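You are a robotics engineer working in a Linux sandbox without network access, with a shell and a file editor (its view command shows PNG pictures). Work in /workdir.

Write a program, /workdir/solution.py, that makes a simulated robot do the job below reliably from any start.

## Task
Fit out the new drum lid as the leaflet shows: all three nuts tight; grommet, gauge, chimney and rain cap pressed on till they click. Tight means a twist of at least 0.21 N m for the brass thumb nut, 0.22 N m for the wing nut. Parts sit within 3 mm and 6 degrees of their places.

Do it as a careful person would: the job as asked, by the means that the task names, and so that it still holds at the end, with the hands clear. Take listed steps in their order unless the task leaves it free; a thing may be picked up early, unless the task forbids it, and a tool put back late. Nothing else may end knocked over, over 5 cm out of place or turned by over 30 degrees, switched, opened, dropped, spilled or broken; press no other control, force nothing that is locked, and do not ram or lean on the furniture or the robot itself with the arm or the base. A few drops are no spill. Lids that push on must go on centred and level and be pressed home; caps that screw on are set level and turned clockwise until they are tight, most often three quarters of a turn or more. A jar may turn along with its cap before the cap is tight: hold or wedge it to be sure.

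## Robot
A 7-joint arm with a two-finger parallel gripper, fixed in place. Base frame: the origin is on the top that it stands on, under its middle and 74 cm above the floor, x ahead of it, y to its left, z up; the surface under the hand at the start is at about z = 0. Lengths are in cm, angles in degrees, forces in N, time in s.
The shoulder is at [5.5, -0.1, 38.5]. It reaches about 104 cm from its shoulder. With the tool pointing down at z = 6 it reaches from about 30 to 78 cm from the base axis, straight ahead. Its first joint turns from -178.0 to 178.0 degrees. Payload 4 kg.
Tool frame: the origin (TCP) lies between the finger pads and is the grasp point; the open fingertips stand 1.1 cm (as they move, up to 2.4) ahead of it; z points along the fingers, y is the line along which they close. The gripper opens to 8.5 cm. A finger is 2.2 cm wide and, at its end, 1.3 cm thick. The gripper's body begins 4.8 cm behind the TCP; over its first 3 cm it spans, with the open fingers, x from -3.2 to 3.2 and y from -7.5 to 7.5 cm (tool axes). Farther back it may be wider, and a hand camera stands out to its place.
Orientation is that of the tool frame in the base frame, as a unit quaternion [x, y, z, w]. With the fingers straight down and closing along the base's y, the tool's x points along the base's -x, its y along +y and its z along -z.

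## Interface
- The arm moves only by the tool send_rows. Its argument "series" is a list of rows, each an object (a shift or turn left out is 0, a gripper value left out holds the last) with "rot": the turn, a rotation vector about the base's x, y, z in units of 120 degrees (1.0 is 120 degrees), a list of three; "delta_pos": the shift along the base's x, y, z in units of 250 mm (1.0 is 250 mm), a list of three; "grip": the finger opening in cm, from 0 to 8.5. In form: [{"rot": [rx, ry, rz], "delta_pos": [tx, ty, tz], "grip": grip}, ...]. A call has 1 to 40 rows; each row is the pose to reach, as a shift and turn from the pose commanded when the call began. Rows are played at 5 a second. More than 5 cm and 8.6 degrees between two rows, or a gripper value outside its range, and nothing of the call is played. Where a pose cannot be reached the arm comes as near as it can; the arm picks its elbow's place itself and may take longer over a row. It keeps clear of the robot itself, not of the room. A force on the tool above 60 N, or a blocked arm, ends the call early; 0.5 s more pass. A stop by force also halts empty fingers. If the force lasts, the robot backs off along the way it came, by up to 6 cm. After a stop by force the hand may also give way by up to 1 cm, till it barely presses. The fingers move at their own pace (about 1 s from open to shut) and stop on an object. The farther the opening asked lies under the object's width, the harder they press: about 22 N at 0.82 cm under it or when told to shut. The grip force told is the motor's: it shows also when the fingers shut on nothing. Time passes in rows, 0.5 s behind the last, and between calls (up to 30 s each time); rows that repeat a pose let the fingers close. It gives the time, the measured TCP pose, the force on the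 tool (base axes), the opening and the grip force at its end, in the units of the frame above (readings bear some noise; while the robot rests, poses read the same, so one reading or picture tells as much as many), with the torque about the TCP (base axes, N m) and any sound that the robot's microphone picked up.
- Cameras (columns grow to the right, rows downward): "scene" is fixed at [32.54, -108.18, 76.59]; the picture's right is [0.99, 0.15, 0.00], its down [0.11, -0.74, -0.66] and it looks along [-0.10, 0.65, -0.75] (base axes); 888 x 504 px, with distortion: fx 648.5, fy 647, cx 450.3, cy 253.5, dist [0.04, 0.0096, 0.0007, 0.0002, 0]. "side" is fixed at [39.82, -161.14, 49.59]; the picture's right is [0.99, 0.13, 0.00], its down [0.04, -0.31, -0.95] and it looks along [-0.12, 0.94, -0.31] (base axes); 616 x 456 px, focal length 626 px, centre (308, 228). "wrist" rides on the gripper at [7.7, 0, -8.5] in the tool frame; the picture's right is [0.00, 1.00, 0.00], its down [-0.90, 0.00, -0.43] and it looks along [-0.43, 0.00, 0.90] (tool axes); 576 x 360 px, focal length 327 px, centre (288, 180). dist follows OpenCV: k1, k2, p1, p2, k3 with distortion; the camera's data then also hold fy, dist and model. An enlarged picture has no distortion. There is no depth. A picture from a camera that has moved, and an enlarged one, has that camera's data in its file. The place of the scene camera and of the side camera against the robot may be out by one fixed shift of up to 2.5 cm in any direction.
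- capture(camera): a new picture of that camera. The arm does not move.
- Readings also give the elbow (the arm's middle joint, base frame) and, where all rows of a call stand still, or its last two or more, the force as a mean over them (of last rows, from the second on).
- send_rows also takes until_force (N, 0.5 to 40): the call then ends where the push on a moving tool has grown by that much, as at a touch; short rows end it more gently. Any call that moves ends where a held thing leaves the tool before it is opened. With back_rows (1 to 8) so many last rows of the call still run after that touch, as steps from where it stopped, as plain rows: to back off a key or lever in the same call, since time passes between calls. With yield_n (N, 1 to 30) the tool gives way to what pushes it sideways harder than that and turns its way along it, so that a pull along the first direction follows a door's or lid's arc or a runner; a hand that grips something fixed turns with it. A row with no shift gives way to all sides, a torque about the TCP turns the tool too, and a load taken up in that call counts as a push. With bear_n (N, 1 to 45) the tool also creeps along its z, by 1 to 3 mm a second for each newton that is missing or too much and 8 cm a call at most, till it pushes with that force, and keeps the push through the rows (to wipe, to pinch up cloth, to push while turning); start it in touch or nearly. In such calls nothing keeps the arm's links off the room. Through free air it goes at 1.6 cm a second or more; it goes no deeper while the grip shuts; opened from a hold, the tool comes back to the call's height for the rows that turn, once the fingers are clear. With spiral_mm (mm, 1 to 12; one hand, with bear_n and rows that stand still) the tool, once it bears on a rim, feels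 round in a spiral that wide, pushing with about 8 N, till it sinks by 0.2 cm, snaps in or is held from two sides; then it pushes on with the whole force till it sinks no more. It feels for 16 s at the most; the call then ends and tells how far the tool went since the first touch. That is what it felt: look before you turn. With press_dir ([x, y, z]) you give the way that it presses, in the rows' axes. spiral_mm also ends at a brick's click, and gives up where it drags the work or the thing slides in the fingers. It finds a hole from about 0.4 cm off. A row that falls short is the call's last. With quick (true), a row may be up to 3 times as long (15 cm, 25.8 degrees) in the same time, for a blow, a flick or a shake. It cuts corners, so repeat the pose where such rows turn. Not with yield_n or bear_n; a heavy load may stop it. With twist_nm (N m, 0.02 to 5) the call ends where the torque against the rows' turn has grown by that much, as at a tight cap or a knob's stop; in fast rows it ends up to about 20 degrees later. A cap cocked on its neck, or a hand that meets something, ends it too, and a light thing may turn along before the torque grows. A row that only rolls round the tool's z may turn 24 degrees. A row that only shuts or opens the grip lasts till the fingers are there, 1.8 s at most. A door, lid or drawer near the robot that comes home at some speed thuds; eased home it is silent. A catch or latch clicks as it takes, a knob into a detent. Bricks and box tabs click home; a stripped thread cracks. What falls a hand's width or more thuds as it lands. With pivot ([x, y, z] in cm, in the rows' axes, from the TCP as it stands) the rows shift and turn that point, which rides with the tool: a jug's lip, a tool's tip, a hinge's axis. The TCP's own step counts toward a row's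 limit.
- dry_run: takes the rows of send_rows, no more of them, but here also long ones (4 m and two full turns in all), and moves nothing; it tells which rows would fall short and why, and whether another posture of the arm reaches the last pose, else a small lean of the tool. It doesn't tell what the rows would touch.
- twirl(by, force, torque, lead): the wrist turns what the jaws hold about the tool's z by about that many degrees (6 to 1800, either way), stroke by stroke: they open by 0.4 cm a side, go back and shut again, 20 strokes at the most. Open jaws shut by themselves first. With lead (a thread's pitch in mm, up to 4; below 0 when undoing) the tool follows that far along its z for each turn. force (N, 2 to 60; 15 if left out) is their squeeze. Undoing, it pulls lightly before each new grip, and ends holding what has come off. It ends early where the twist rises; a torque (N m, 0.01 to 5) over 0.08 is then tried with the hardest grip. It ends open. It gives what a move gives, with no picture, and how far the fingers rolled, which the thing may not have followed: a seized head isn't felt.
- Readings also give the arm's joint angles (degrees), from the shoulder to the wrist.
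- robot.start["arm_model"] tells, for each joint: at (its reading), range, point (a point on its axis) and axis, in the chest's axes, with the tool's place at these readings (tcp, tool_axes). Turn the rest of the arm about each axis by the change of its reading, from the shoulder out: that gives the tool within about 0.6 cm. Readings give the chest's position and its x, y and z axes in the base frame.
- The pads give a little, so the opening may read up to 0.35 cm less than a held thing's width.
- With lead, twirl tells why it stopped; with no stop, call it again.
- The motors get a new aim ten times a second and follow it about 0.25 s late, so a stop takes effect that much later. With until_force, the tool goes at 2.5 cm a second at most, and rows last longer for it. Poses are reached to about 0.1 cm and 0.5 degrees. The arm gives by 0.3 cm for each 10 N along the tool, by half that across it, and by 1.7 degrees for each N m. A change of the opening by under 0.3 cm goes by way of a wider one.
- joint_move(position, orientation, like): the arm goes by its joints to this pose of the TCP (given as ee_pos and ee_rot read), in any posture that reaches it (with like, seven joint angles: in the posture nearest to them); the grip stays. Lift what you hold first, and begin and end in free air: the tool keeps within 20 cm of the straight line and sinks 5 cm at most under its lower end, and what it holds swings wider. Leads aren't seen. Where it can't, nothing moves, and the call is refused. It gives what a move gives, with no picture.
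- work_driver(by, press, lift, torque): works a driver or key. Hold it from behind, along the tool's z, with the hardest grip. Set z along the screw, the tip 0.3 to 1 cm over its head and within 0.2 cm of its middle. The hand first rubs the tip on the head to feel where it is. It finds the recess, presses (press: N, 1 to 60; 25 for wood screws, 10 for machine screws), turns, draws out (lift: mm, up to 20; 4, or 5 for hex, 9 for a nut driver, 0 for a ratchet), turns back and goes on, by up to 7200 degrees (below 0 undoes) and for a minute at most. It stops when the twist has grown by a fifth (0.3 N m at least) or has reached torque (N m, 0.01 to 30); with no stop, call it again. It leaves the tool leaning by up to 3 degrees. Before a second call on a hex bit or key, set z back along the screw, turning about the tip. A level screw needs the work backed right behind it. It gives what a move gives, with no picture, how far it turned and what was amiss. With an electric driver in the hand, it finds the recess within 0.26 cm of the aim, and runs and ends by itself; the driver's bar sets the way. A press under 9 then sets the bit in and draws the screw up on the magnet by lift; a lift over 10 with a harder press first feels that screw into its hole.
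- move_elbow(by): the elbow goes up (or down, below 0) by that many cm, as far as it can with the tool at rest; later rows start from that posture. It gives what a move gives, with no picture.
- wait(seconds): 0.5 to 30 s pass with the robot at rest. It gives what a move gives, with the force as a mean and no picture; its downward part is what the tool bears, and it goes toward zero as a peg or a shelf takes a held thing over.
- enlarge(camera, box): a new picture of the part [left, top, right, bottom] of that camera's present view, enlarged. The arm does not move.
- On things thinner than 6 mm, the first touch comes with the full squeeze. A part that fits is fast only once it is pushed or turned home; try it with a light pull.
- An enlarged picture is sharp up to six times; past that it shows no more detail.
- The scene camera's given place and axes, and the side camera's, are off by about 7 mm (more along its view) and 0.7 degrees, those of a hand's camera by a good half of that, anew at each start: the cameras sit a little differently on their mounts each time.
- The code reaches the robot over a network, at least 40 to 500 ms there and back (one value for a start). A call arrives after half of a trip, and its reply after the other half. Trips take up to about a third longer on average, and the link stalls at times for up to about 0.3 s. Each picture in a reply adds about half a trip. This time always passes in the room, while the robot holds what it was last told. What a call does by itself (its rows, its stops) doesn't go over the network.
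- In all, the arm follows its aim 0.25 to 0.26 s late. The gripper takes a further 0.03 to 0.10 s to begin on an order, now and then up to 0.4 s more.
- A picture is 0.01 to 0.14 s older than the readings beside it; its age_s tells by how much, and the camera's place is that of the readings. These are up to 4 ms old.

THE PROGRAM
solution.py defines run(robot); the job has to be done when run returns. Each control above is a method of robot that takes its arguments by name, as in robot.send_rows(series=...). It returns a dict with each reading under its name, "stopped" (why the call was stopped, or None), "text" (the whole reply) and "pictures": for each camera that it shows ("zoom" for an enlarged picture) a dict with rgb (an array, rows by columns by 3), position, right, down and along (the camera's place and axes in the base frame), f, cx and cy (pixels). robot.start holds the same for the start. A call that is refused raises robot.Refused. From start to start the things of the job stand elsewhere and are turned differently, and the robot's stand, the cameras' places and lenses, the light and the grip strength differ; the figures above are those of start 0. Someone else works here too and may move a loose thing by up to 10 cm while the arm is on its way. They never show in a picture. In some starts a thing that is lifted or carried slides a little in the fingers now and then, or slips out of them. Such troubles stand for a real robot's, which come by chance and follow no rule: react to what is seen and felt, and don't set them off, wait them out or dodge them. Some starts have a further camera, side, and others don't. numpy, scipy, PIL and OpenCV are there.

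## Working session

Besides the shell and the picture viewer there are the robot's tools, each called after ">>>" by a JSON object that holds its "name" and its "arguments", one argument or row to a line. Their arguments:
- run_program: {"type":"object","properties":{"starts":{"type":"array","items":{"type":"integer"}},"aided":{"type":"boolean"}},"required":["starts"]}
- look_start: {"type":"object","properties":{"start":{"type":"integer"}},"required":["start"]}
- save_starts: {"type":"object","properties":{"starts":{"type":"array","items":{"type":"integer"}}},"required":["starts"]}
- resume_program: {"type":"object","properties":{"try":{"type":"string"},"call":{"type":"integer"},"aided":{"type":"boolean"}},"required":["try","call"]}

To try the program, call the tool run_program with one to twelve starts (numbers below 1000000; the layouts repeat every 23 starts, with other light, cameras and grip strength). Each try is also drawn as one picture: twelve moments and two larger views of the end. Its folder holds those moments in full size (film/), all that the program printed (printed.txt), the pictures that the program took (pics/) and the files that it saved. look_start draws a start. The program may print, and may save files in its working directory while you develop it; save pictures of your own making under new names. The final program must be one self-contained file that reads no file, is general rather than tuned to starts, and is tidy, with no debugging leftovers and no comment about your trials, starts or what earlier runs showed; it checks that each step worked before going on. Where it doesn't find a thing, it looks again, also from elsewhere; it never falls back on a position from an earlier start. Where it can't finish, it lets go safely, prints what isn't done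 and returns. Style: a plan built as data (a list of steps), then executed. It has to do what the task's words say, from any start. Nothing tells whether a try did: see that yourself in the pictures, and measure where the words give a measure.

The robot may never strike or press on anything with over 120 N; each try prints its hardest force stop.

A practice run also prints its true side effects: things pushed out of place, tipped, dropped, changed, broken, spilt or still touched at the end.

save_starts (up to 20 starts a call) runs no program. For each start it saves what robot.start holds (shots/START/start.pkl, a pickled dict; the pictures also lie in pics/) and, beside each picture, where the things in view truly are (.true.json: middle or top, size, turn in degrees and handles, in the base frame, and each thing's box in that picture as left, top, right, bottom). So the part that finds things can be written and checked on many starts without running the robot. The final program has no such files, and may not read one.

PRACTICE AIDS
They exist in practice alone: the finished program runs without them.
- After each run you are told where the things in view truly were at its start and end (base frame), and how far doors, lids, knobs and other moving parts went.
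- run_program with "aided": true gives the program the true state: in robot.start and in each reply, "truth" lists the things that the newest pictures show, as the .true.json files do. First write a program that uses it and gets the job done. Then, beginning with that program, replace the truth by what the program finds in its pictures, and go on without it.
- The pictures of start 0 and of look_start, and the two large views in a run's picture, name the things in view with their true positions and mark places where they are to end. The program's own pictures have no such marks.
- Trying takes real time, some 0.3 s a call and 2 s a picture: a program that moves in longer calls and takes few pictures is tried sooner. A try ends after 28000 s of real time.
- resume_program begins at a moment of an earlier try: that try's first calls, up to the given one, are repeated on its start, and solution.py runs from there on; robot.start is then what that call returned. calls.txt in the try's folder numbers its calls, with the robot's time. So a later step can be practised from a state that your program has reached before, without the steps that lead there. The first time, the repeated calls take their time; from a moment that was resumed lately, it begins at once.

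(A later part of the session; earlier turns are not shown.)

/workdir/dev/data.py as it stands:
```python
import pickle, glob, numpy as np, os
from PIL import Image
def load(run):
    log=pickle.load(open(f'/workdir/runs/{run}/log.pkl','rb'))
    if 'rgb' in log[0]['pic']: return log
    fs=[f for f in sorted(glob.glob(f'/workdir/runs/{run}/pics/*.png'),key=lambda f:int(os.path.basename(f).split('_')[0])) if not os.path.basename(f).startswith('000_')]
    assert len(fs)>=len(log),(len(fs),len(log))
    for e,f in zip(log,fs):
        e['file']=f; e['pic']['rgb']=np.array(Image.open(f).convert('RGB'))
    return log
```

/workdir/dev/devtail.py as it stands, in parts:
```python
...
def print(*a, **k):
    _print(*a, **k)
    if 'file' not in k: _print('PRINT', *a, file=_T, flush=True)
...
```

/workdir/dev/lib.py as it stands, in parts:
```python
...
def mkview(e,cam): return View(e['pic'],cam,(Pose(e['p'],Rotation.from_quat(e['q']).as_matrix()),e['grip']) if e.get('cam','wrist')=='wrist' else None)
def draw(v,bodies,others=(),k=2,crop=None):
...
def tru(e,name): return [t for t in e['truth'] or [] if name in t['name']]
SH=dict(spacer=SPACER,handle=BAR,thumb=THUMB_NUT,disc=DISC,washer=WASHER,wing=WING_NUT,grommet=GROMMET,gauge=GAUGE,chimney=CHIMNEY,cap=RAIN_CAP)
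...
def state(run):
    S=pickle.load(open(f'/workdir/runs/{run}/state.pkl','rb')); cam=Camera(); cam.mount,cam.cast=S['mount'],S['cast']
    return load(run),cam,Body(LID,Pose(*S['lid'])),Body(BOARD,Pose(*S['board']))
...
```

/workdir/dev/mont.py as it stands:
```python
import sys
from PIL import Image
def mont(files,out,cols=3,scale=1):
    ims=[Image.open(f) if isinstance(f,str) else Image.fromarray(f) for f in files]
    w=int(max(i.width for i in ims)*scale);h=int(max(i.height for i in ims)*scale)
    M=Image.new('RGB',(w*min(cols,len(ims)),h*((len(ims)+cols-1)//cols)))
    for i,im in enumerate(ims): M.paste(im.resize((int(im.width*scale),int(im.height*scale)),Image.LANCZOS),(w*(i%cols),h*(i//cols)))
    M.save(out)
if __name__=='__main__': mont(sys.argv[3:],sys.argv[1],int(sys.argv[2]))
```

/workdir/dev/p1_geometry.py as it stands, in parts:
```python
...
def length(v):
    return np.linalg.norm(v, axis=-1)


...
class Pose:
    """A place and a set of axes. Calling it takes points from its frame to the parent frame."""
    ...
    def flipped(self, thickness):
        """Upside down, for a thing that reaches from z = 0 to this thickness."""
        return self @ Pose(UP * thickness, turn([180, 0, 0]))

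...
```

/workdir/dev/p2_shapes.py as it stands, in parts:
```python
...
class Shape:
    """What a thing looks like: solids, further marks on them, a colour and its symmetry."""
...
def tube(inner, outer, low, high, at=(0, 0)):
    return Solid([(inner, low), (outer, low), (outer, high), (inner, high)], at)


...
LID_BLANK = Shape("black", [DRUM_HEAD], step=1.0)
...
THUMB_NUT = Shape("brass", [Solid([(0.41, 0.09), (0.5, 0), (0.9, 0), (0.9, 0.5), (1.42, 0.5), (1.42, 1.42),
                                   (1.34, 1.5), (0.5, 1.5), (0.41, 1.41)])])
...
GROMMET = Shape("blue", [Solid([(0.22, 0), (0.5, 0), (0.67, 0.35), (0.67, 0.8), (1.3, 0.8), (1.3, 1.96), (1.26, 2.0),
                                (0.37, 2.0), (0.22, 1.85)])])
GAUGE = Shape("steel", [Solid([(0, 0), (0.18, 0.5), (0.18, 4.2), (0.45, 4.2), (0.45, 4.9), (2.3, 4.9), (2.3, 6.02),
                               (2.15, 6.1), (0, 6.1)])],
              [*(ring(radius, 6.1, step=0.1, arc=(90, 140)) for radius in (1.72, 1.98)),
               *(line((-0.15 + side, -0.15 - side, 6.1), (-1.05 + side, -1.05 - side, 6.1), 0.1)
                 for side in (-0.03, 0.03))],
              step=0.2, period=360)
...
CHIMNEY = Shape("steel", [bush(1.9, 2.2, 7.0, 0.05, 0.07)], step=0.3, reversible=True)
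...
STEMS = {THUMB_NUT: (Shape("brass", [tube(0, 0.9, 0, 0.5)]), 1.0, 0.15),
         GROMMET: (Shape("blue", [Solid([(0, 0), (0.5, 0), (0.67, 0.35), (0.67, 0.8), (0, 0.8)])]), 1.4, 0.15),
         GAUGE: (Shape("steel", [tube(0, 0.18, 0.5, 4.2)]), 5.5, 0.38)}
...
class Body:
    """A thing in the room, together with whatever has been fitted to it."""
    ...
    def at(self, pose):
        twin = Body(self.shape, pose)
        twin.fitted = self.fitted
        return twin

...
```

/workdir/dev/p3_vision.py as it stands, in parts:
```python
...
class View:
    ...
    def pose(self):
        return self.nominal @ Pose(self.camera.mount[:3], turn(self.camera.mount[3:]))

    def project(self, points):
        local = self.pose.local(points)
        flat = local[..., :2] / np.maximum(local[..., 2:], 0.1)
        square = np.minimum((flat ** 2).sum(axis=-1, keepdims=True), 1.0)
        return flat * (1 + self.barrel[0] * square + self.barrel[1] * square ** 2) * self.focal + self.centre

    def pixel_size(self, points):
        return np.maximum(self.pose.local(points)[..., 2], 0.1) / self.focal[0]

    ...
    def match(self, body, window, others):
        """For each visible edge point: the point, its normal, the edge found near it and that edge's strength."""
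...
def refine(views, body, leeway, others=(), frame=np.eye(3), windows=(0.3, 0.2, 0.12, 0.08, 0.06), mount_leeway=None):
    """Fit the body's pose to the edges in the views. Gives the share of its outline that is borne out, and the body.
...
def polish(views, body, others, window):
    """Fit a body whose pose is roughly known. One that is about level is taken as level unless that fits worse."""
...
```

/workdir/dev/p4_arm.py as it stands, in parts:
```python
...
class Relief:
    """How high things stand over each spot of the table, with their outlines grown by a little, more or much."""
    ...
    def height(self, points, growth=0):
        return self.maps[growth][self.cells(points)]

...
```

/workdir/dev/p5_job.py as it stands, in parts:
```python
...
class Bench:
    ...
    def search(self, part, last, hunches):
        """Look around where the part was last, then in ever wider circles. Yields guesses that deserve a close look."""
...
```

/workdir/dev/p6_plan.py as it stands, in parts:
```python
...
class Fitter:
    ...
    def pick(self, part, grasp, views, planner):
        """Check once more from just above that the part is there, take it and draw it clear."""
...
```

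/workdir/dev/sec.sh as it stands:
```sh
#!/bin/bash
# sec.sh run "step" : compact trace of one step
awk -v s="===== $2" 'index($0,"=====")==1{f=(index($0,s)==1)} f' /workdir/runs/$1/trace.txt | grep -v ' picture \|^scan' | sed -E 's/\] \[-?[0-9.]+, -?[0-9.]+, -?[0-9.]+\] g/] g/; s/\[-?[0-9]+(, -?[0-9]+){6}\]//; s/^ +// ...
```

```bash
cd /workdir/dev; ./sec.sh 023_start78 "first thumb" 200 | grep -v "^[0-9]* send" | head -50; grep -h -B3 -A2 "blocked" /workdir/runs/023_start7{4,8}/trace.txt | grep -v PRINT | cut -c1-230
```

```text
===== first thumb nut call 103
recognise thumb q 0.61 [ 36.42 -61.86   1.02] tilt 0.0 yaw 0.0 | true-est [-0.02 -0.04  0.03] tilt 0 yaw -45.0 [0.6s]
best square lean 4 slants 4/4 w 2.85 hand [-0.09 -0.09  2.69] cost 0.27 pick [ 69.39   4.11  65.76 -67.94] place [ 28.96  14.43  11.93 -33.43] target [  9.3  -27.56   8.5 ] tilt 0 yaw 1 [0.6s]
refine thumb [0.1, 0.1, 0.1] q 0.65 moved [-0.07 -0.09  0.16] [0. 0. 0.] [ 36.34 -61.96   1.18] tilt 0.0 yaw 0.0 | true-est [ 0.06  0.06 -0.13] tilt 0 yaw -45.0
refine thumb [0.2, 0.2, 0.2] q 0.55 moved [-0.  0. -0.] [0. 0. 0.] [ 36.41 -61.86   1.01] tilt 0.0 yaw 0.0 | true-est [-0.01 -0.04  0.04] tilt 0 yaw -45.0
refine thumb [0.05, 0.03, 0.05] q 0.72 moved [0.03 0.   0.08] [ 0.64 -0.55  0.  ] [  9.35 -27.47  12.57] tilt 0.8 yaw 1.0 | true-est [-0.04 -0.03 -0.02] tilt 0 yaw -44.0
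check_hold held [-0.   -0.02  2.67] [  9.35 -27.47  12.57] tilt 0.8 yaw 1.0 | true-est [-0.04 -0.03 -0.02] tilt 0 yaw -44.0 [1.3s]
refine new drum lid [0.4, 0.4, 0] q 0.58 moved [-0.01 -0.03  0.  ] [ 0.    0.   -0.05] [ 13.47 -31.62  -0.  ] tilt 0.0 yaw -44.0 | true-est [-0.07  0.02  0.05] tilt 0 yaw -44.0
sink left 0.74 of 1.40 [0.0s]
recognise thumb q 0.67 [  9.32 -27.61  11.24] tilt 180.0 yaw 0.8 | true-est [-0.02  0.01 -0.49] tilt 0 yaw -45.0 [0.7s]
best none [0.0s]
best square lean 132 slants 48/42 w 2.85 hand [-1.12  0.65 -0.21] cost 3.20 pick [ 43.66  29.37  61.41 -10.37] place [  68.95   40.69   76.58 -125.65] target [ 33.58 -58.65   2.42] tilt 90 yaw -125 [0
refine thumb [0.1, 0.1, 0.1] q 0.44 moved [-0.13 -0.01 -0.1 ] [0. 0. 0.] [  9.19 -27.62  11.14] tilt 180.0 yaw 0.8 | true-est [ 0.11  0.02 -0.39] tilt 0 yaw -45.0
refine thumb [0.2, 0.2, 0.2] q 0.40 moved [ 0.    0.04 -0.13] [0. 0. 0.] [  9.32 -27.56  11.11] tilt 180.0 yaw 0.8 | true-est [-0.02 -0.04 -0.36] tilt 0 yaw -45.0
recognise thumb q 0.57 [ 31.85 -59.4    2.33] tilt 90.1 yaw -125.1 | true-est [-0.03 -0.01 -0.03] tilt 90 yaw -65.0 [0.3s]
best square lean 48 slants 42/48 w 2.85 hand [-1.12 -0.65  2.11] cost 3.70 pick [  68.94   40.76   76.65 -125.76] place [43.86 29.38 60.76 -9.87] target [  9.29 -27.59   8.5 ] tilt 0 yaw 1 [0.3s]
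refine thumb [0.1, 0.1, 0.1] q 0.64 moved [ 0.07  0.05 -0.07] [0. 0. 0.] [ 31.91 -59.35   2.35] tilt 90.1 yaw -125.1 | true-est [-0.1  -0.06 -0.04] tilt 90 yaw -65.0
refine thumb [0.2, 0.2, 0.2] q 0.51 moved [ 0.    0.01 -0.1 ] [0. 0. 0.] [ 31.85 -59.39   2.32] tilt 90.1 yaw -125.1 | true-est [-0.03 -0.02 -0.02] tilt 90 yaw -65.0
refine thumb [0.05, 0.03, 0.05] q 0.57 moved [-0.02  0.01 -0.06] [-0.08  0.01 -0.  ] [  9.3  -27.57  12.31] tilt 0.2 yaw 1.1 | true-est [-0.   -0.03  0.04] tilt 0 yaw -36.0
check_hold held [0.74 0.02 2.38] [  9.3  -27.57  12.31] tilt 0.2 yaw 1.1 | true-est [-0.   -0.03  0.04] tilt 0 yaw -36.0 [0.9s]
refine new drum lid [0.4, 0.4, 0] q 0.46 moved [-0.16 -0.14  0.  ] [ 0.   0.  -0.2] [ 13.3  -31.75  -0.  ] tilt 0.0 yaw -44.2 | true-est [0.1  0.15 0.05] tilt 0 yaw -44.0
sink left 1.25 of 1.40 [0.0s]
refine thumb [0.05, 0.03, 0.05] q 0.60 moved [-0.02  0.02 -0.04] [-0.24  0.35 -0.  ] [  9.1  -27.64  12.42] tilt 0.3 yaw 0.8 | true-est [-0.   -0.07  0.03] tilt 1 yaw -37.0
check_hold held [0.77 0.04 2.4 ] [  9.1  -27.64  12.42] tilt 0.3 yaw 0.8 | true-est [-0.   -0.07  0.03] tilt 1 yaw -37.0 [0.8s]
refine new drum lid [0.4, 0.4, 0] q 0.45 moved [ 0.01 -0.01  0.  ] [0.   0.   0.04] [ 13.31 -31.77  -0.  ] tilt 0.0 yaw -44.2 | true-est [0.09 0.17 0.05] tilt 0 yaw -44.0
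sink left 1.34 of 1.40 [0.0s]
refine thumb [0.05, 0.03, 0.05] q 0.64 moved [-0.03 -0.01 -0.01] [-0.4   0.72 -0.  ] [  9.11 -27.68  12.37] tilt 0.9 yaw 0.8 | true-est [ 0.08 -0.02  0.08] tilt 1 yaw -37.0
check_hold held [0.8  0.05 2.38] [  9.11 -27.68  12.37] tilt 0.9 yaw 0.8 | true-est [ 0.08 -0.02  0.08] tilt 1 yaw -37.0 [0.8s]
refine new drum lid [0.4, 0.4, 0] q 0.43 moved [-0.   -0.03  0.  ] [0.   0.   0.13] [ 13.31 -31.8   -0.  ] tilt 0.0 yaw -44.0 | true-est [0.09 0.2  0.05] tilt 0 yaw -44.0
sink left 1.34 of 1.40 [0.0s]
refine thumb [0.05, 0.03, 0.05] q 0.61 moved [-0.02  0.   -0.03] [-0.15  0.   -0.  ] [  9.14 -27.77  12.4 ] tilt 0.4 yaw 0.8 | true-est [ 0.07 -0.03  0.05] tilt 2 yaw -37.0
check_hold held [0.83 0.07 2.39] [  9.14 -27.77  12.4 ] tilt 0.4 yaw 0.8 | true-est [ 0.07 -0.03  0.05] tilt 2 yaw -37.0 [0.9s]
refine new drum lid [0.4, 0.4, 0] q 0.46 moved [-0.02  0.03  0.  ] [ 0.    0.   -0.16] [ 13.29 -31.77  -0.  ] tilt 0.0 yaw -44.2 | true-est [0.11 0.17 0.05] tilt 0 yaw -44.0
sink left 1.32 of 1.40 [0.0s]
refine thumb [0.05, 0.03, 0.05] q 0.65 moved [-0.04 -0.02 -0.01] [-0.15  0.17  0.  ] [  9.08 -27.74  12.41] tilt 0.3 yaw 0.9 | true-est [ 0.11 -0.06  0.04] tilt 2 yaw -37.0
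check_hold held [0.87 0.07 2.36] [  9.08 -27.74  12.41] tilt 0.3 yaw 0.9 | true-est [ 0.11 -0.06  0.04] tilt 2 yaw -37.0 [1.0s]
refine new drum lid [0.4, 0.4, 0] q 0.43 moved [-0.01 -0.02  0.  ] [ 0.  0. -0.] [ 13.29 -31.8   -0.  ] tilt 0.0 yaw -44.2 | true-est [0.11 0.2  0.05] tilt 0 yaw -44.0
sink left 0.64 of 1.40 [0.0s]
recognise thumb q 0.66 [  9.26 -27.61  11.14] tilt 180.0 yaw 0.8 | true-est [-0.06  0.01 -0.39] tilt 0 yaw -37.0 [0.5s]
best none [0.0s]
best square lean 132 slants 48/42 w 2.85 hand [ 1.25 -0.33 -0.21] cost 3.20 pick [34.3  53.41 47.85 -0.28] place [ 68.95  40.69  76.58 125.65] target [ 32.22 -59.28   2.42] tilt 90 yaw -140 [0.4s]
refine thumb [0.1, 0.1, 0.1] q 0.45 moved [0.13 0.06 0.05] [0. 0. 0.] [  9.39 -27.55  11.19] tilt 180.0 yaw 0.8 | true-est [-0.19 -0.05 -0.44] tilt 0 yaw -37.0
refine thumb [0.2, 0.2, 0.2] q 0.43 moved [-0.    0.   -0.02] [0. 0. 0.] [  9.26 -27.61  11.12] tilt 180.0 yaw 0.8 | true-est [-0.06  0.01 -0.37] tilt 0 yaw -37.0
recognise thumb q 0.34 [ 34.15 -58.53   2.5 ] tilt 93.5 yaw -142.3 | true-est [ 0.04 -0.38 -0.15] tilt 90 yaw -65.0 [0.3s]
pin_down thumb 0.58 [ 33.5 -59.2   2.4] t90; 0.36 [ 33.5 -59.2   2.4] t160; 0.34 [ 33.6 -59.3   2.7] t159; | true-est [-0.03 -0.05 -0.06] tilt 90 yaw -65.0 [3.6s]
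recognise thumb q 0.58 [ 34.21 -58.83   2.36] tilt 90.5 yaw 25.8 | true-est [-0.03 -0.05 -0.06] tilt 90 yaw -65.0 [0.3s]
best square lean 48 slants 42/48 w 2.85 hand [-1.29  0.    2.11] cost 6.87 pick [ 69.79  40.4   79.07 124.78] place [34.43 54.49 47.25 -1.39] target [  9.13 -27.75   8.5 ] tilt 0 yaw -164 [0.4s]
refine thumb [0.1, 0.1, 0.1] q 0.64 moved [-0.03 -0.05 -0.07] [0. 0. 0.] [ 34.18 -58.88   2.36] tilt 90.5 yaw 25.8 | true-est [-0.01  0.   -0.05] tilt 90 yaw -65.0
refine thumb [0.2, 0.2, 0.2] q 0.53 moved [-0.01  0.   -0.09] [0. 0. 0.] [ 34.19 -58.82   2.34] tilt 90.5 yaw 25.8 | true-est [-0.02 -0.05 -0.03] tilt 90 yaw -65.0
refine thumb [0.05, 0.03, 0.05] q 0.64 moved [ 0.02  0.03 -0.04] [-0.06 -0.45 -0.  ] [  9.18 -27.68  12.31] tilt 0.4 yaw -164.0 | true-est [ 0.03 -0.02  0.04] tilt 1 yaw -51.0
refine grommet [0.05, 0.03, 0.05] q 0.24 moved [-0.03 -0.02 -0.  ] [-0.02 -0.02 -0.  ] [ 24.45 -32.23   7.1 ] tilt 0.2 yaw -34.3 | true-est [ 0.15  0.13 -0.  ] tilt 2 yaw -69.0
check_hold held [-0.63  0.04  2.86] [ 24.8  -31.88   7.53] tilt 18.6 yaw -34.4 | true-est [ 0.05 -0.01 -0.38] tilt 2 yaw -69.0 [1.1s]
refine new drum lid [0.4, 0.4, 0] q 0.67 moved [0.02 0.22 0.  ] [0.   0.   0.12] [ 14.9  -32.45  -0.01] tilt 0.0 yaw -49.2 | true-est [-0.   -0.15  0.06] tilt 0 yaw -49.0
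    580 send 4 t 1047.5 [25.33, -31.3, 7.8] F [-0.9, 0.1, -0.2] [0.01, -0.03, 0.0] g 2.45 39.1 [-13, 54, 33, 121, 3, 18, -107]  row 4: the arm was blocked (forearm on s
    581 send 1 t 1048.3 [25.36, -31.32, 9.73] F [-0.1, 0.4, 0.2] [0.01, 0.02, 0.02] g 2.45 39.0 [-12, 51, 34, 121, 3, 20, -106]  
    582 send 16 t 1052.1 [48.24, -60.35, 7.79] F [0.14, -0.32, -0.84] [0.02, -0.04, 0.01] g 2.45 38.6 [-49, 74, 8, 38, 3, 60, -56]  
--
    335 send 6 until=2.5 t 795.5 [31.72, -59.52, 3.49] F [0.3, 0.1, 0.5] [0.0, 0.01, -0.01] g 4.29 0.1 [-88, 86, -15, 35, -24, 78, 120]  
    336 send 2 t 797.1 [31.72, -59.54, 3.52] F [0.03, -0.07, -0.11] [0.0, -0.02, 0.01] g 2.67 22.0 [-88, 86, -15, 35, -24, 78, 120]  
    337 send 7 until=8.0 t 799.3 [31.66, -59.51, 6.15] F [0.2, -0.1, 0.4] [0.03, 0.01, 0.0] g 2.67 22.0 [-88, 83, -16, 37, -24, 78, 120]  
    338 send 22 t 804.9 [10.83, -28.13, 14.34] F [-0.4, 0.0, -0.3] [-0.04, 0.02, 0.03] g 2.67 21.5 [-12, 53, 40, 128, 14, 31, 48]  row 20: the arm was blocked (forearm on 
    339 send 22 t 810.1 [31.69, -59.48, 5.79] F [0.25, -0.31, -0.44] [-0.01, 0.05, 0.03] g 2.67 21.7 [-89, 84, -20, 36, -19, 78, 118]  
    340 send 6 until=4.0 t 812.1 [31.74, -59.5, 4.0] F [-1.1, -0.2, -0.4] [-0.03, 0.05, 0.01] g 2.67 21.6 [-90, 86, -20, 36, -19, 77, 119]  
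--
refine thumb [0.05, 0.03, 0.05] q 0.66 moved [ 0.01  0.02 -0.  ] [ 0.1 -0.6 -0. ] [  9.17 -27.78  12.37] tilt 0.7 yaw -118.7 | true-est [ 0.04 -0.02  0.08] tilt 1 yaw -51.0
check_hold held [ 0.69 -0.01  2.36] [  9.17 -27.78  12.37] tilt 0.7 yaw -118.7 | true-est [ 0.04 -0.02  0.08] tilt 1 yaw -51.0 [0.8s]
refine new drum lid [0.4, 0.4, 0] q 0.55 moved [0.44 0.25 0.  ] [0.   0.   0.05] [ 13.78 -31.54  -0.  ] tilt 0.0 yaw -43.6 | true-est [-0.38 -0.06  0.05] tilt 0 yaw -44.0
    359 send 4 t 852.6 [11.13, -27.45, 12.53] F [-0.6, 0.6, -1.4] [0.01, 0.0, 0.01] g 2.68 21.8 [-12, 57, 36, 127, 18, 32, 40]  row 4: the arm was blocked (forearm on s
    360 send 1 t 853.7 [11.1, -27.39, 14.4] F [-1.2, 0.2, -0.7] [-0.01, 0.03, -0.03] g 2.68 21.7 [-12, 54, 37, 128, 18, 34, 41]  
    361 send 22 t 858.8 [31.86, -59.47, 5.67] F [-0.1, -0.51, -0.38] [0.0, 0.03, 0.01] g 2.68 22.1 [-90, 84, -24, 37, -16, 77, 117]  
```

```bash
cd /workdir/dev; export OMP_NUM_THREADS=1; ./sec.sh 023_start70 "grommet" 190 | grep -v "^[0-9]* send" | sed -n 15,22p; cat > t39.py <<'EOF'
from lib import *
import re,glob
g=Body(GROMMET,Pose([6,7.6,3.7])); gr=Relief([Body(LID_BLANK,Pose())])
for b in (g,Body(GAUGE,Pose([6,7.6,1.5])),Body(CHIMNEY,Pose([-5.8,7.6,4.5]))):
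    s=b.pose(b.shape.specks); print('buried share',np.mean(s[:,2]<gr.height(s)-.3))
for f in sorted(glob.glob('/workdir/runs/02[03]_start*/trace.txt')):
    J=[]; step=''; per={}
    for l in open(f):
        if l.startswith('====='): step=l[6:].split(' t ')[0]
        m=re.search(r'\[(-?\d+), (-?\d+), (-?\d+), (-?\d+), (-?\d+), (-?\d+), (-?\d+)\]',l)
        if m:
            j=np.array(m.groups(),float); a,b=np.radians(j[:2]); e=np.array([5.5+42*np.sin(b)*np.cos(a),42*np.sin(b)*np.sin(a)])
            y=(e-[44.4,-21.4])@[.707,.707]; per.setdefault(step,[]).append((y,j[2]))
    print(f[14:25],*[f"{max(y for y,_ in v):.0f}/{max((j for _,j in v),key=abs):.0f}" for v in per.values()])
EOF
python3 t39.py; diff bak/022/p3_vision.py p3_vision.py | grep -n -A12 "place_stem\|feigned" | head -60
```

```text
check_hold held [0.09 0.06 3.61] [ 23.42 -32.3    6.94] tilt 0.1 yaw 28.8 | true-est [-0.12 -0.1   0.16] tilt 0 yaw -16.0 [1.2s]
refine new drum lid [0.4, 0.4, 0] q 0.61 moved [ 0.01 -0.01  0.  ] [0.   0.   0.08] [ 13.78 -33.24  -0.01] tilt 0.0 yaw -46.3 | true-est [0.02 0.04 0.06] tilt 0 yaw -46.0
sink left -0.16 of 0.80 [0.0s]
recognise grommet q 0.91 [ 23.41 -32.21   3.51] tilt 0.0 yaw 28.8 | true-est [ 0.09 -0.19  0.19] tilt 0 yaw -16.0 [0.5s]
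pin_down grommet 0.12 [ 17.7 -37.4   9. ] t0; 0.11 [ 17.7 -37.3   9.1] t0; 0.11 [ 14.5 -24.8   5.6] t41; | true-est [ 5.83  5.   -4.34] tilt 0 yaw -16.0 [2.6s]
pin_down grommet 0.11 [ 14.  -24.3   5.5] t45; 0.00 [ 17.4 -37.2   7.6] t155; 0.00 [ 23.4 -32.3   4.7] t0; | true-est [ 9.51 -8.08 -0.84] tilt 0 yaw -16.0 [2.9s]
recognise grommet q 0.83 [ 23.41 -32.25   3.59] tilt 0.0 yaw -46.3 | true-est [ 0.09 -0.15  0.11] tilt 0 yaw -16.0 [0.7s]
pin_down grommet 0.14 [  9.9 -28.9   9.3] t0; 0.09 [  9.7 -28.7   9.4] t159; 0.05 [  9.6 -28.6   8.2] t0; | true-est [13.63 -3.46 -4.59] tilt 0 yaw -16.0 [2.5s]
buried share 0.17
buried share 0.11
buried share 0.0
020_start0/ -15/-60 -27/-28 -23/-40 -23/-32 -23/-38 -24/-46 -19/-28 -18/-37 -20/-31 -12/-34
020_start1/ -17/-64 -22/-40 -25/-44 -19/-43 -22/-46 -20/-36 -18/-15 -18/-10 -22/-30 -15/18 -12/-24 -15/-14 -10/-15
020_start11 -14/-41 -22/-15 -18/-30 -20/-18 -21/-17 -24/-32 -17/-29 -17/-38 -13/-23
020_start2/ -13/-33 -15/16 -15/-17 -13/18 -14/47 -10/49 -15/18 -14/28 -17/-21 -2/64 -3/63 -2/161
020_start23 -16/-58 -25/-28 -22/-29 -15/-32 -15/32 -15/29 -14/22 -15/23 -18/-17 -13/24 -10/-16 -5/138 -32/123
020_start3/ -16/-58 -25/-27 -22/-41 -15/-25 -16/-40 -12/26 -14/28 -17/-26 -16/17 -10/137 -20/140 -14/159
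020_start4/ -7/58 -13/20 -16/23 -14/11 -15/42 -6/55 -14/22 -14/25 -18/46 -17/16 -10/-21 -17/-7
020_start5/ -17/-64 -27/-32 -24/-42 -19/-46 -13/-60 -19/-38 -17/-16 -20/-43 1/-64 -8/-20 -14/-18 -4/-53 -13/-15
020_start6/ -13/-37 -14/-18 -20/-20 -22/-20 -22/-37 -17/-20 -14/-21 -10/-33 -13/-48
020_start7/ -17/-64 -24/-33 -24/-45 -28/-32 -23/-30 -20/-31 -26/-46 -13/-36 -12/140 -21/138 -31/131
020_start8/ -10/46 -16/10 -14/12 -12/26 -9/61 -12/39 -14/21 -16/10 -1/-58 -20/-34 -11/-29 -12/-22
020_start9/ -15/-50 -16/-28 -19/-30 -15/-23 -12/-28 -15/16 -15/21 -19/38 -9/23 -8/30 -7/-35
023_start69 -16/-65 -27/-29 -25/-43 -17/-42 -14/-69 -19/-37 -17/12 -19/-10 -22/-48 -6/-20
023_start70 -17/-66 -25/-29 -24/-45 -18/-40 -22/-40 -18/-38 -17/11 -19/-10 -22/-37 -6/-24
023_start71 -17/-57 -24/-23 -23/-39 -17/-26 -18/-37 -14/34 -13/23 -16/19 -21/31 -6/-41
023_start72 -16/-69 -27/-31 -23/-47 -17/-43 -20/-49 -17/-38 -17/13 -19/-10 -22/-47 -5/-22
023_start74 -17/-64 -26/-27 -23/-42 -18/-39 -19/-38 -18/-31 -17/12 -19/-12 -23/-47 6/34
023_start75 -18/-68 -25/-30 -24/-47 -18/-40 -21/-38 -17/-37 -17/11 -19/-12 -23/-43 -2/-64
023_start76 -17/-65 -24/-28 -25/-44 -19/-37 -0/-64
023_start77 -14/-48 -22/-16 -20/-34 -16/-18 -17/-29 -13/35 -14/21 -16/18 -21/-32 -6/-25
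023_start78 -1/-34 -21/-8 -19/-24 -13/10 7/69
023_start80 -14/-62 -26/-28 -23/-44 -17/-39 -19/-37 -16/-32 -16/15 -18/11 -22/-35 -5/-25
44:>     stem, head, feigned = STEMS[body.shape]
45-339a347,348
46->         if twin.lowest[2] < -1.0:
47->             return 0.0
48-341c350
49-<         return max(quality, 0.15 if twin.pose.tilt < 50 else 0.0)
50----
51:>         return max(quality, feigned if twin.pose.tilt < 50 else 0.0)
52-344a354,361
53-> def place_mouth(views, cap):
54->     """A cap that lies open side up has much the same outline as an upright one, but its mouth shows."""
55->     overturned = cap.at(cap.pose.levelled(cap.middle)).overturned()
56->     twins = [cap.at(overturned.turned(at_height(lean, 0), cap.middle)) for lean in around(22, range(0, 360, 60))]
57->     quality, twin = ranked([polish(views, twin, (), 0.4) for twin in twins])[0]
58->     return twin if quality > CONVINCING and twin.pose.tilt > 90 > cap.pose.tilt else cap
59-> 
60-> 
61-346c363
62-<     """Polish a guess and, where its outline leaves that open, find out which way up it is or how it is turned."""
63----
--
66:<     closer_look = {DISC: place_tab, GAUGE: orient, WING_NUT: orient, THUMB_NUT: place_stem, GROMMET: place_stem}
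67-<     if quality > 0.3 and body.shape in closer_look:
68-<         again, body = polish(views, closer_look[body.shape](views, body), others, 0.15)
69----
70:>     closer_looks = {DISC: [place_tab], GAUGE: [place_stem, orient], WING_NUT: [orient], THUMB_NUT: [place_stem],
71:>                     GROMMET: [place_stem], RAIN_CAP: [place_mouth]}
72->     for closer_look in closer_looks.get(body.shape, ()) if quality > 0.2 else ():
73->         again, body = polish(views, closer_look(views, body), others, 0.15)
74-353d370
75-< 
```

```bash
cd /workdir/dev; export OMP_NUM_THREADS=1; cat > t40.py <<'EOF'
# stem support for thumb nuts: right way / wrong way
from lib import *
import glob,os
ims=[]; rows=[]
for run in sorted(os.path.basename(d) for d in glob.glob('/workdir/runs/02[0123]_start*')):
    try: L,cam,lid,board=state(run); F=[f for f in pickle.load(open(f'/workdir/runs/{run}/fits.pkl','rb')) if f['key']=='thumb' and f['q']>.4]
    except Exception: continue
    seen=set(); out=[]
    for f in F:
        b=Body(THUMB_NUT,Pose(*f['fit'])); T=tru(L[f['pic']],'thumb')
        if not T or f['pic'] in seen: continue
        t=min(T,key=lambda t:length(np.array(t['centre'])-b.middle)); flip=b.at(b.pose.flipped(2.0)); d=[length(np.array(t['centre'])-x.middle) for x in (b,flip)]
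        if min(d)>.4: continue
        seen.add(f['pic']); vs=[mkview(L[j],cam) for j in (f['pic']-1,f['pic'])]; right,wrong=(b,flip) if d[0]<d[1] else (flip,b)
        q=[refine(vs,Body(STEMS[THUMB_NUT][0],x.pose),[.05]*3+[0]*3,[x],windows=(.15,.1,.06))[0] for x in (right,wrong)]
        rows.append((round(right.pose.tilt/45)*45,right.pose.place[2]>8,q[0],q[1],run,f['pic']))
        if run in ('023_start76','023_start78') and right.pose.place[2]>8 and len(ims)<8 and len(out)<1: out.append(1); ims+= [draw(v,[x],crop=2.2) for v in vs[:1] for x in (right,)]+[cv2.resize(cv2.getRectSubPix(v.image.astype(np.uint8),(160,160),tuple(map(float,v.project(right.middle)))),(400,400)) for v in vs]
        if right.pose.tilt>150 and right.pose.place[2]>8 and len(ims)<12 and len(out)<1: out.append(1); ims+=[cv2.resize(cv2.getRectSubPix(v.image.astype(np.uint8),(160,160),tuple(map(float,v.project(right.middle)))),(400,400)) for v in vs[:1]]
for k in sorted({r[:2] for r in rows}):
    R=[r for r in rows if r[:2]==k]; print(k,len(R),'right',np.sort([r[2] for r in R])[:8],'wrong top',np.sort([r[3] for r in R])[::-1][:14])
mont(ims,'/tmp/a.png',4,1)
EOF
timeout 550 python3 t40.py
```

```text
(0, np.False_) 79 right [0. 0. 0. 0. 0. 0. 0. 0.] wrong top [0.01 0.01 0.01 0.01 0.01 0.01 0.01 0.01 0.01 0.01 0.01 0.01 0.01 0.01]
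(0, np.True_) 90 right [0. 0. 0. 0. 0. 0. 0. 0.] wrong top [0.22 0.18 0.17 0.17 0.15 0.14 0.14 0.13 0.13 0.12 0.12 0.11 0.11 0.11]
(90, np.False_) 22 right [0.   0.25 0.26 0.27 0.29 0.3  0.31 0.33] wrong top [0.24 0.22 0.21 0.2  0.18 0.18 0.17 0.16 0.16 0.13 0.13 0.12 0.11 0.1 ]
(135, np.False_) 1 right [0.32] wrong top [0.]
(180, np.False_) 15 right [0.21 0.23 0.24 0.26 0.27 0.27 0.27 0.28] wrong top [0. 0. 0. 0. 0. 0. 0. 0. 0. 0. 0. 0. 0. 0.]
```

View /tmp/a.png

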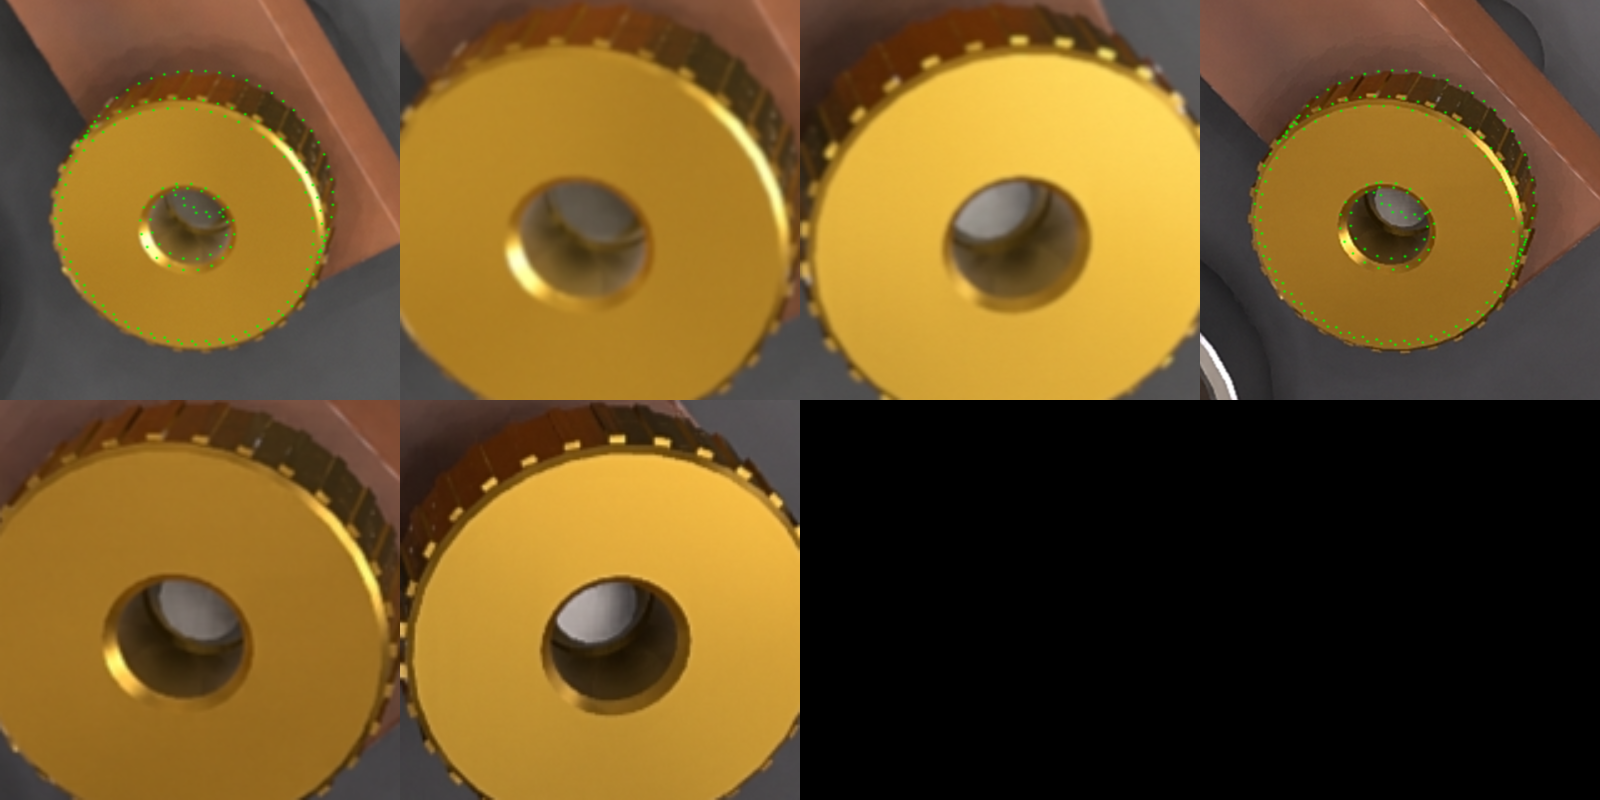

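```bash
cd /workdir/dev; export OMP_NUM_THREADS=1; cat > t41.py <<'EOF'
from lib import *
ims=[]
def show(run,pick):
    L,cam,lid,board=state(run); F=[f for f in pickle.load(open(f'/workdir/runs/{run}/fits.pkl','rb')) if f['key']=='thumb' and f['q']>.4]
    f=[f for f in F if pick(f)][0]; vs=[mkview(L[j],cam) for j in (f['pic']-1,f['pic'])]
    g=Body(THUMB_NUT,Pose(*f['guess'])); q,b=polish(vs,g,[lid],.4); x=b if b.pose.tilt>90 else b.at(b.pose.flipped(2.0))
    q,s=refine(vs,Body(STEMS[THUMB_NUT][0],x.pose),[.05]*3+[0]*3,[x],windows=(.15,.1,.06)); print(run,f['pic'],b.pose.place,b.pose.tilt,'stem',round(q,2),s.pose.place-x.pose.place)
    for v in vs:
        P,n,found,st=v.match(s,.06,[x]); k=3; im=cv2.resize(v.image,None,fx=k,fy=k,interpolation=cv2.INTER_CUBIC).clip(0,255).astype(np.uint8)
        for u,w in zip((found+.5)*k-.5,st): cv2.circle(im,tuple(int(a) for a in u),4,(255,0,0) if w>.3 else (0,255,0),-1)
        c=(v.project(x.middle)*k); h=int(2/v.pixel_size(x.middle)*k); ims.append(cv2.resize(cv2.getRectSubPix(im,(2*h,2*h),tuple(map(float,c))),(400,400),interpolation=cv2.INTER_AREA)); print('  n',len(P),'strong',(st>.3).sum())
on=lambda f:f['fit'][0][2]>8
show('023_start76',on); show('023_start78',on); show('023_start70',on); show('023_start76',lambda f:f['fit'][0][2]<7 and Pose(*f['fit']).tilt>170)
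mont(ims,'/tmp/a.png',4,1)
EOF
python3 t41.py
```

```text
023_start76 44 [ 11.7  -29.3    9.42] 0.0 stem 0.22 [-0.05  0.16  0.11]
  n 47 strong 15
  n 46 strong 15
023_start78 38 [  9.33 -27.62   9.39] 0.0 stem 0.19 [-0.03  0.16  0.12]
  n 47 strong 15
  n 47 strong 13
023_start70 38 [  9.82 -29.     9.35] 0.0 stem 0.13 [-0.07  0.13  0.08]
  n 49 strong 6
  n 44 strong 15
023_start76 68 [  8.81 -30.04   4.22] 0.0 stem 0.25 [ 0.   -0.05 -0.01]
  n 64 strong 32
  n 58 strong 33
```

View /tmp/a.png

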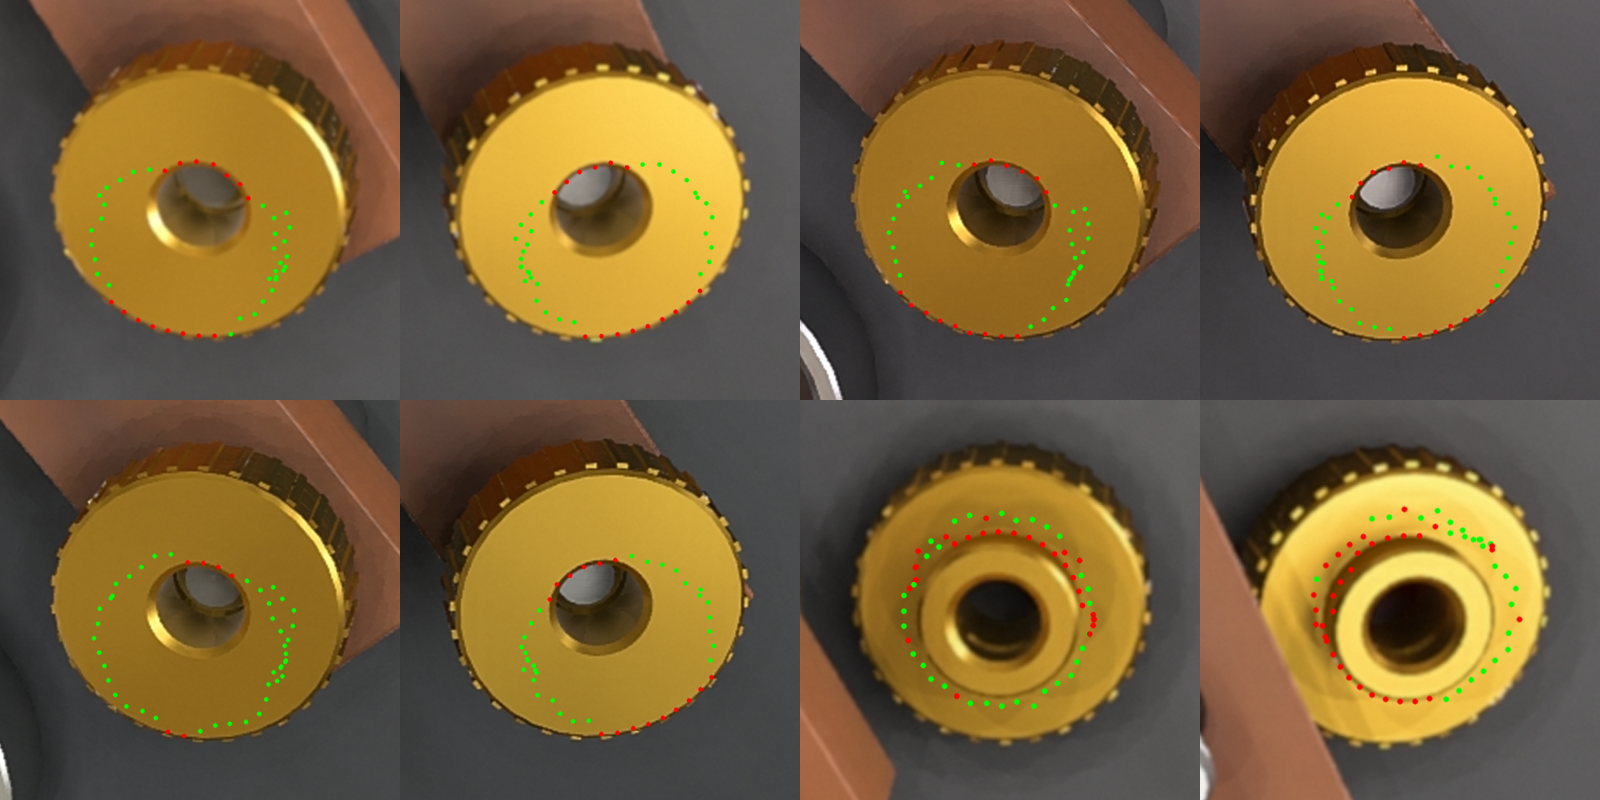

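```bash
cd /workdir/dev; export OMP_NUM_THREADS=1; cat > t42.py <<'EOF'
from lib import *
import glob,os
key=sys.argv[1]; shape=SH[key]; head=STEMS[shape][1]
if key=='thumb': stems={r:Shape('brass',[tube(0,r,0,.5)]) for r in (.7,.74,.78,.82)}
else: stems={'now':STEMS[GROMMET][0]}
rows=[]
for run in sorted(os.path.basename(d) for d in glob.glob('/workdir/runs/02[0123]_start*')):
    try: L,cam,lid,board=state(run); F=[f for f in pickle.load(open(f'/workdir/runs/{run}/fits.pkl','rb')) if f['key']==key and f['q']>.4]
    except Exception: continue
    seen=set(); n=0
    for f in F:
        b=Body(shape,Pose(*f['fit'])); T=tru(L[f['pic']],key)
        if not T or f['pic'] in seen: continue
        t=min(T,key=lambda t:length(np.array(t['centre'])-b.middle)); flip=b.at(b.pose.flipped(2*head)); d=[length(np.array(t['centre'])-x.middle) for x in (b,flip)]
        if min(d)>.4: continue
        seen.add(f['pic']); vs=[mkview(L[j],cam) for j in (f['pic']-1,f['pic'])]; right,wrong=(b,flip) if d[0]<d[1] else (flip,b)
        if abs(right.pose.tilt-(t.get('tilt') or 0))>25: right,wrong=wrong,right
        if right.pose.tilt<5 and right.pose.place[2]<3: n+=1
        if right.pose.tilt<5 and right.pose.place[2]<3 and n>1: continue
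        rows.append((round(right.pose.tilt/45)*45,bool(right.pose.place[2]>3),{r:[refine(vs,Body(s,x.pose),[.05]*3+[0]*3,[x],windows=(.15,.1,.06))[0] for x in (right,wrong)] for r,s in stems.items()}))
for r in stems:
    for k in sorted({x[:2] for x in rows}):
        R=[x[2][r] for x in rows if x[:2]==k]; print(key,r,k,len(R),'right low',np.sort([x[0] for x in R])[:6],'wrong top',np.sort([x[1] for x in R])[::-1][:6],'errors',sum(x[1]>x[0] for x in R) if k[0] else '')
EOF
(timeout 550 python3 t42.py grommet > /tmp/s1.txt 2>&1 &); timeout 550 python3 t42.py thumb; cat /tmp/s1.txt
```

```text
thumb 0.7 (0, False) 27 right low [0. 0. 0. 0. 0. 0.] wrong top [0.2  0.2  0.2  0.19 0.19 0.19] errors 
thumb 0.7 (0, True) 90 right low [0. 0. 0. 0. 0. 0.] wrong top [0.21 0.2  0.2  0.2  0.2  0.2 ] errors 
thumb 0.7 (45, False) 1 right low [0.] wrong top [0.29] errors 1
thumb 0.7 (90, False) 22 right low [0.   0.   0.   0.52 0.54 0.54] wrong top [0.35 0.31 0.3  0.29 0.27 0.2 ] errors 2
thumb 0.7 (180, False) 11 right low [0.31 0.35 0.35 0.37 0.37 0.37] wrong top [0. 0. 0. 0. 0. 0.] errors 0
thumb 0.7 (180, True) 4 right low [0.38 0.4  0.4  0.42] wrong top [0. 0. 0. 0.] errors 0
thumb 0.74 (0, False) 27 right low [0. 0. 0. 0. 0. 0.] wrong top [0.18 0.17 0.17 0.17 0.17 0.17] errors 
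thumb 0.74 (0, True) 90 right low [0. 0. 0. 0. 0. 0.] wrong top [0.19 0.18 0.18 0.18 0.18 0.17] errors 
thumb 0.74 (45, False) 1 right low [0.] wrong top [0.29] errors 1
thumb 0.74 (90, False) 22 right low [0.  0.  0.  0.6 0.6 0.6] wrong top [0.31 0.26 0.26 0.25 0.22 0.18] errors 2
thumb 0.74 (180, False) 11 right low [0.   0.   0.   0.   0.   0.72] wrong top [0. 0. 0. 0. 0. 0.] errors 0
thumb 0.74 (180, True) 4 right low [0.   0.66 0.83 0.89] wrong top [0. 0. 0. 0.] errors 0
thumb 0.78 (0, False) 27 right low [0. 0. 0. 0. 0. 0.] wrong top [0.14 0.14 0.14 0.14 0.14 0.14] errors 
thumb 0.78 (0, True) 90 right low [0. 0. 0. 0. 0. 0.] wrong top [0.16 0.16 0.16 0.16 0.16 0.15] errors 
thumb 0.78 (45, False) 1 right low [0.] wrong top [0.29] errors 1
thumb 0.78 (90, False) 22 right low [0.   0.   0.   0.49 0.52 0.53] wrong top [0.27 0.26 0.25 0.23 0.22 0.18] errors 2
thumb 0.78 (180, False) 11 right low [0.   0.   0.   0.   0.   0.72] wrong top [0. 0. 0. 0. 0. 0.] errors 0
thumb 0.78 (180, True) 4 right low [0.   0.   0.72 0.84] wrong top [0. 0. 0. 0.] errors 0
thumb 0.82 (0, False) 27 right low [0. 0. 0. 0. 0. 0.] wrong top [0.12 0.12 0.12 0.12 0.12 0.12] errors 
thumb 0.82 (0, True) 90 right low [0. 0. 0. 0. 0. 0.] wrong top [0.13 0.13 0.13 0.13 0.13 0.13] errors 
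thumb 0.82 (45, False) 1 right low [0.] wrong top [0.27] errors 1
thumb 0.82 (90, False) 22 right low [0.   0.   0.   0.46 0.46 0.48] wrong top [0.29 0.24 0.23 0.22 0.21 0.2 ] errors 2
thumb 0.82 (180, False) 11 right low [0. 0. 0. 0. 0. 0.] wrong top [0. 0. 0. 0. 0. 0.] errors 0
thumb 0.82 (180, True) 4 right low [0. 0. 0. 0.] wrong top [0. 0. 0. 0.] errors 0
grommet now (0, False) 26 right low [0. 0. 0. 0. 0. 0.] wrong top [0.07 0.07 0.06 0.06 0.06 0.06] errors 
grommet now (0, True) 45 right low [0. 0. 0. 0. 0. 0.] wrong top [0.07 0.06 0.06 0.06 0.06 0.06] errors 
grommet now (45, False) 1 right low [0.] wrong top [0.04] errors 1
grommet now (90, False) 5 right low [0.42 0.44 0.44 0.44 0.46] wrong top [0.2  0.12 0.12 0.08 0.04] errors 0
grommet now (180, False) 8 right low [0.35 0.36 0.38 0.43 0.46 0.46] wrong top [0. 0. 0. 0. 0. 0.] errors 0
```

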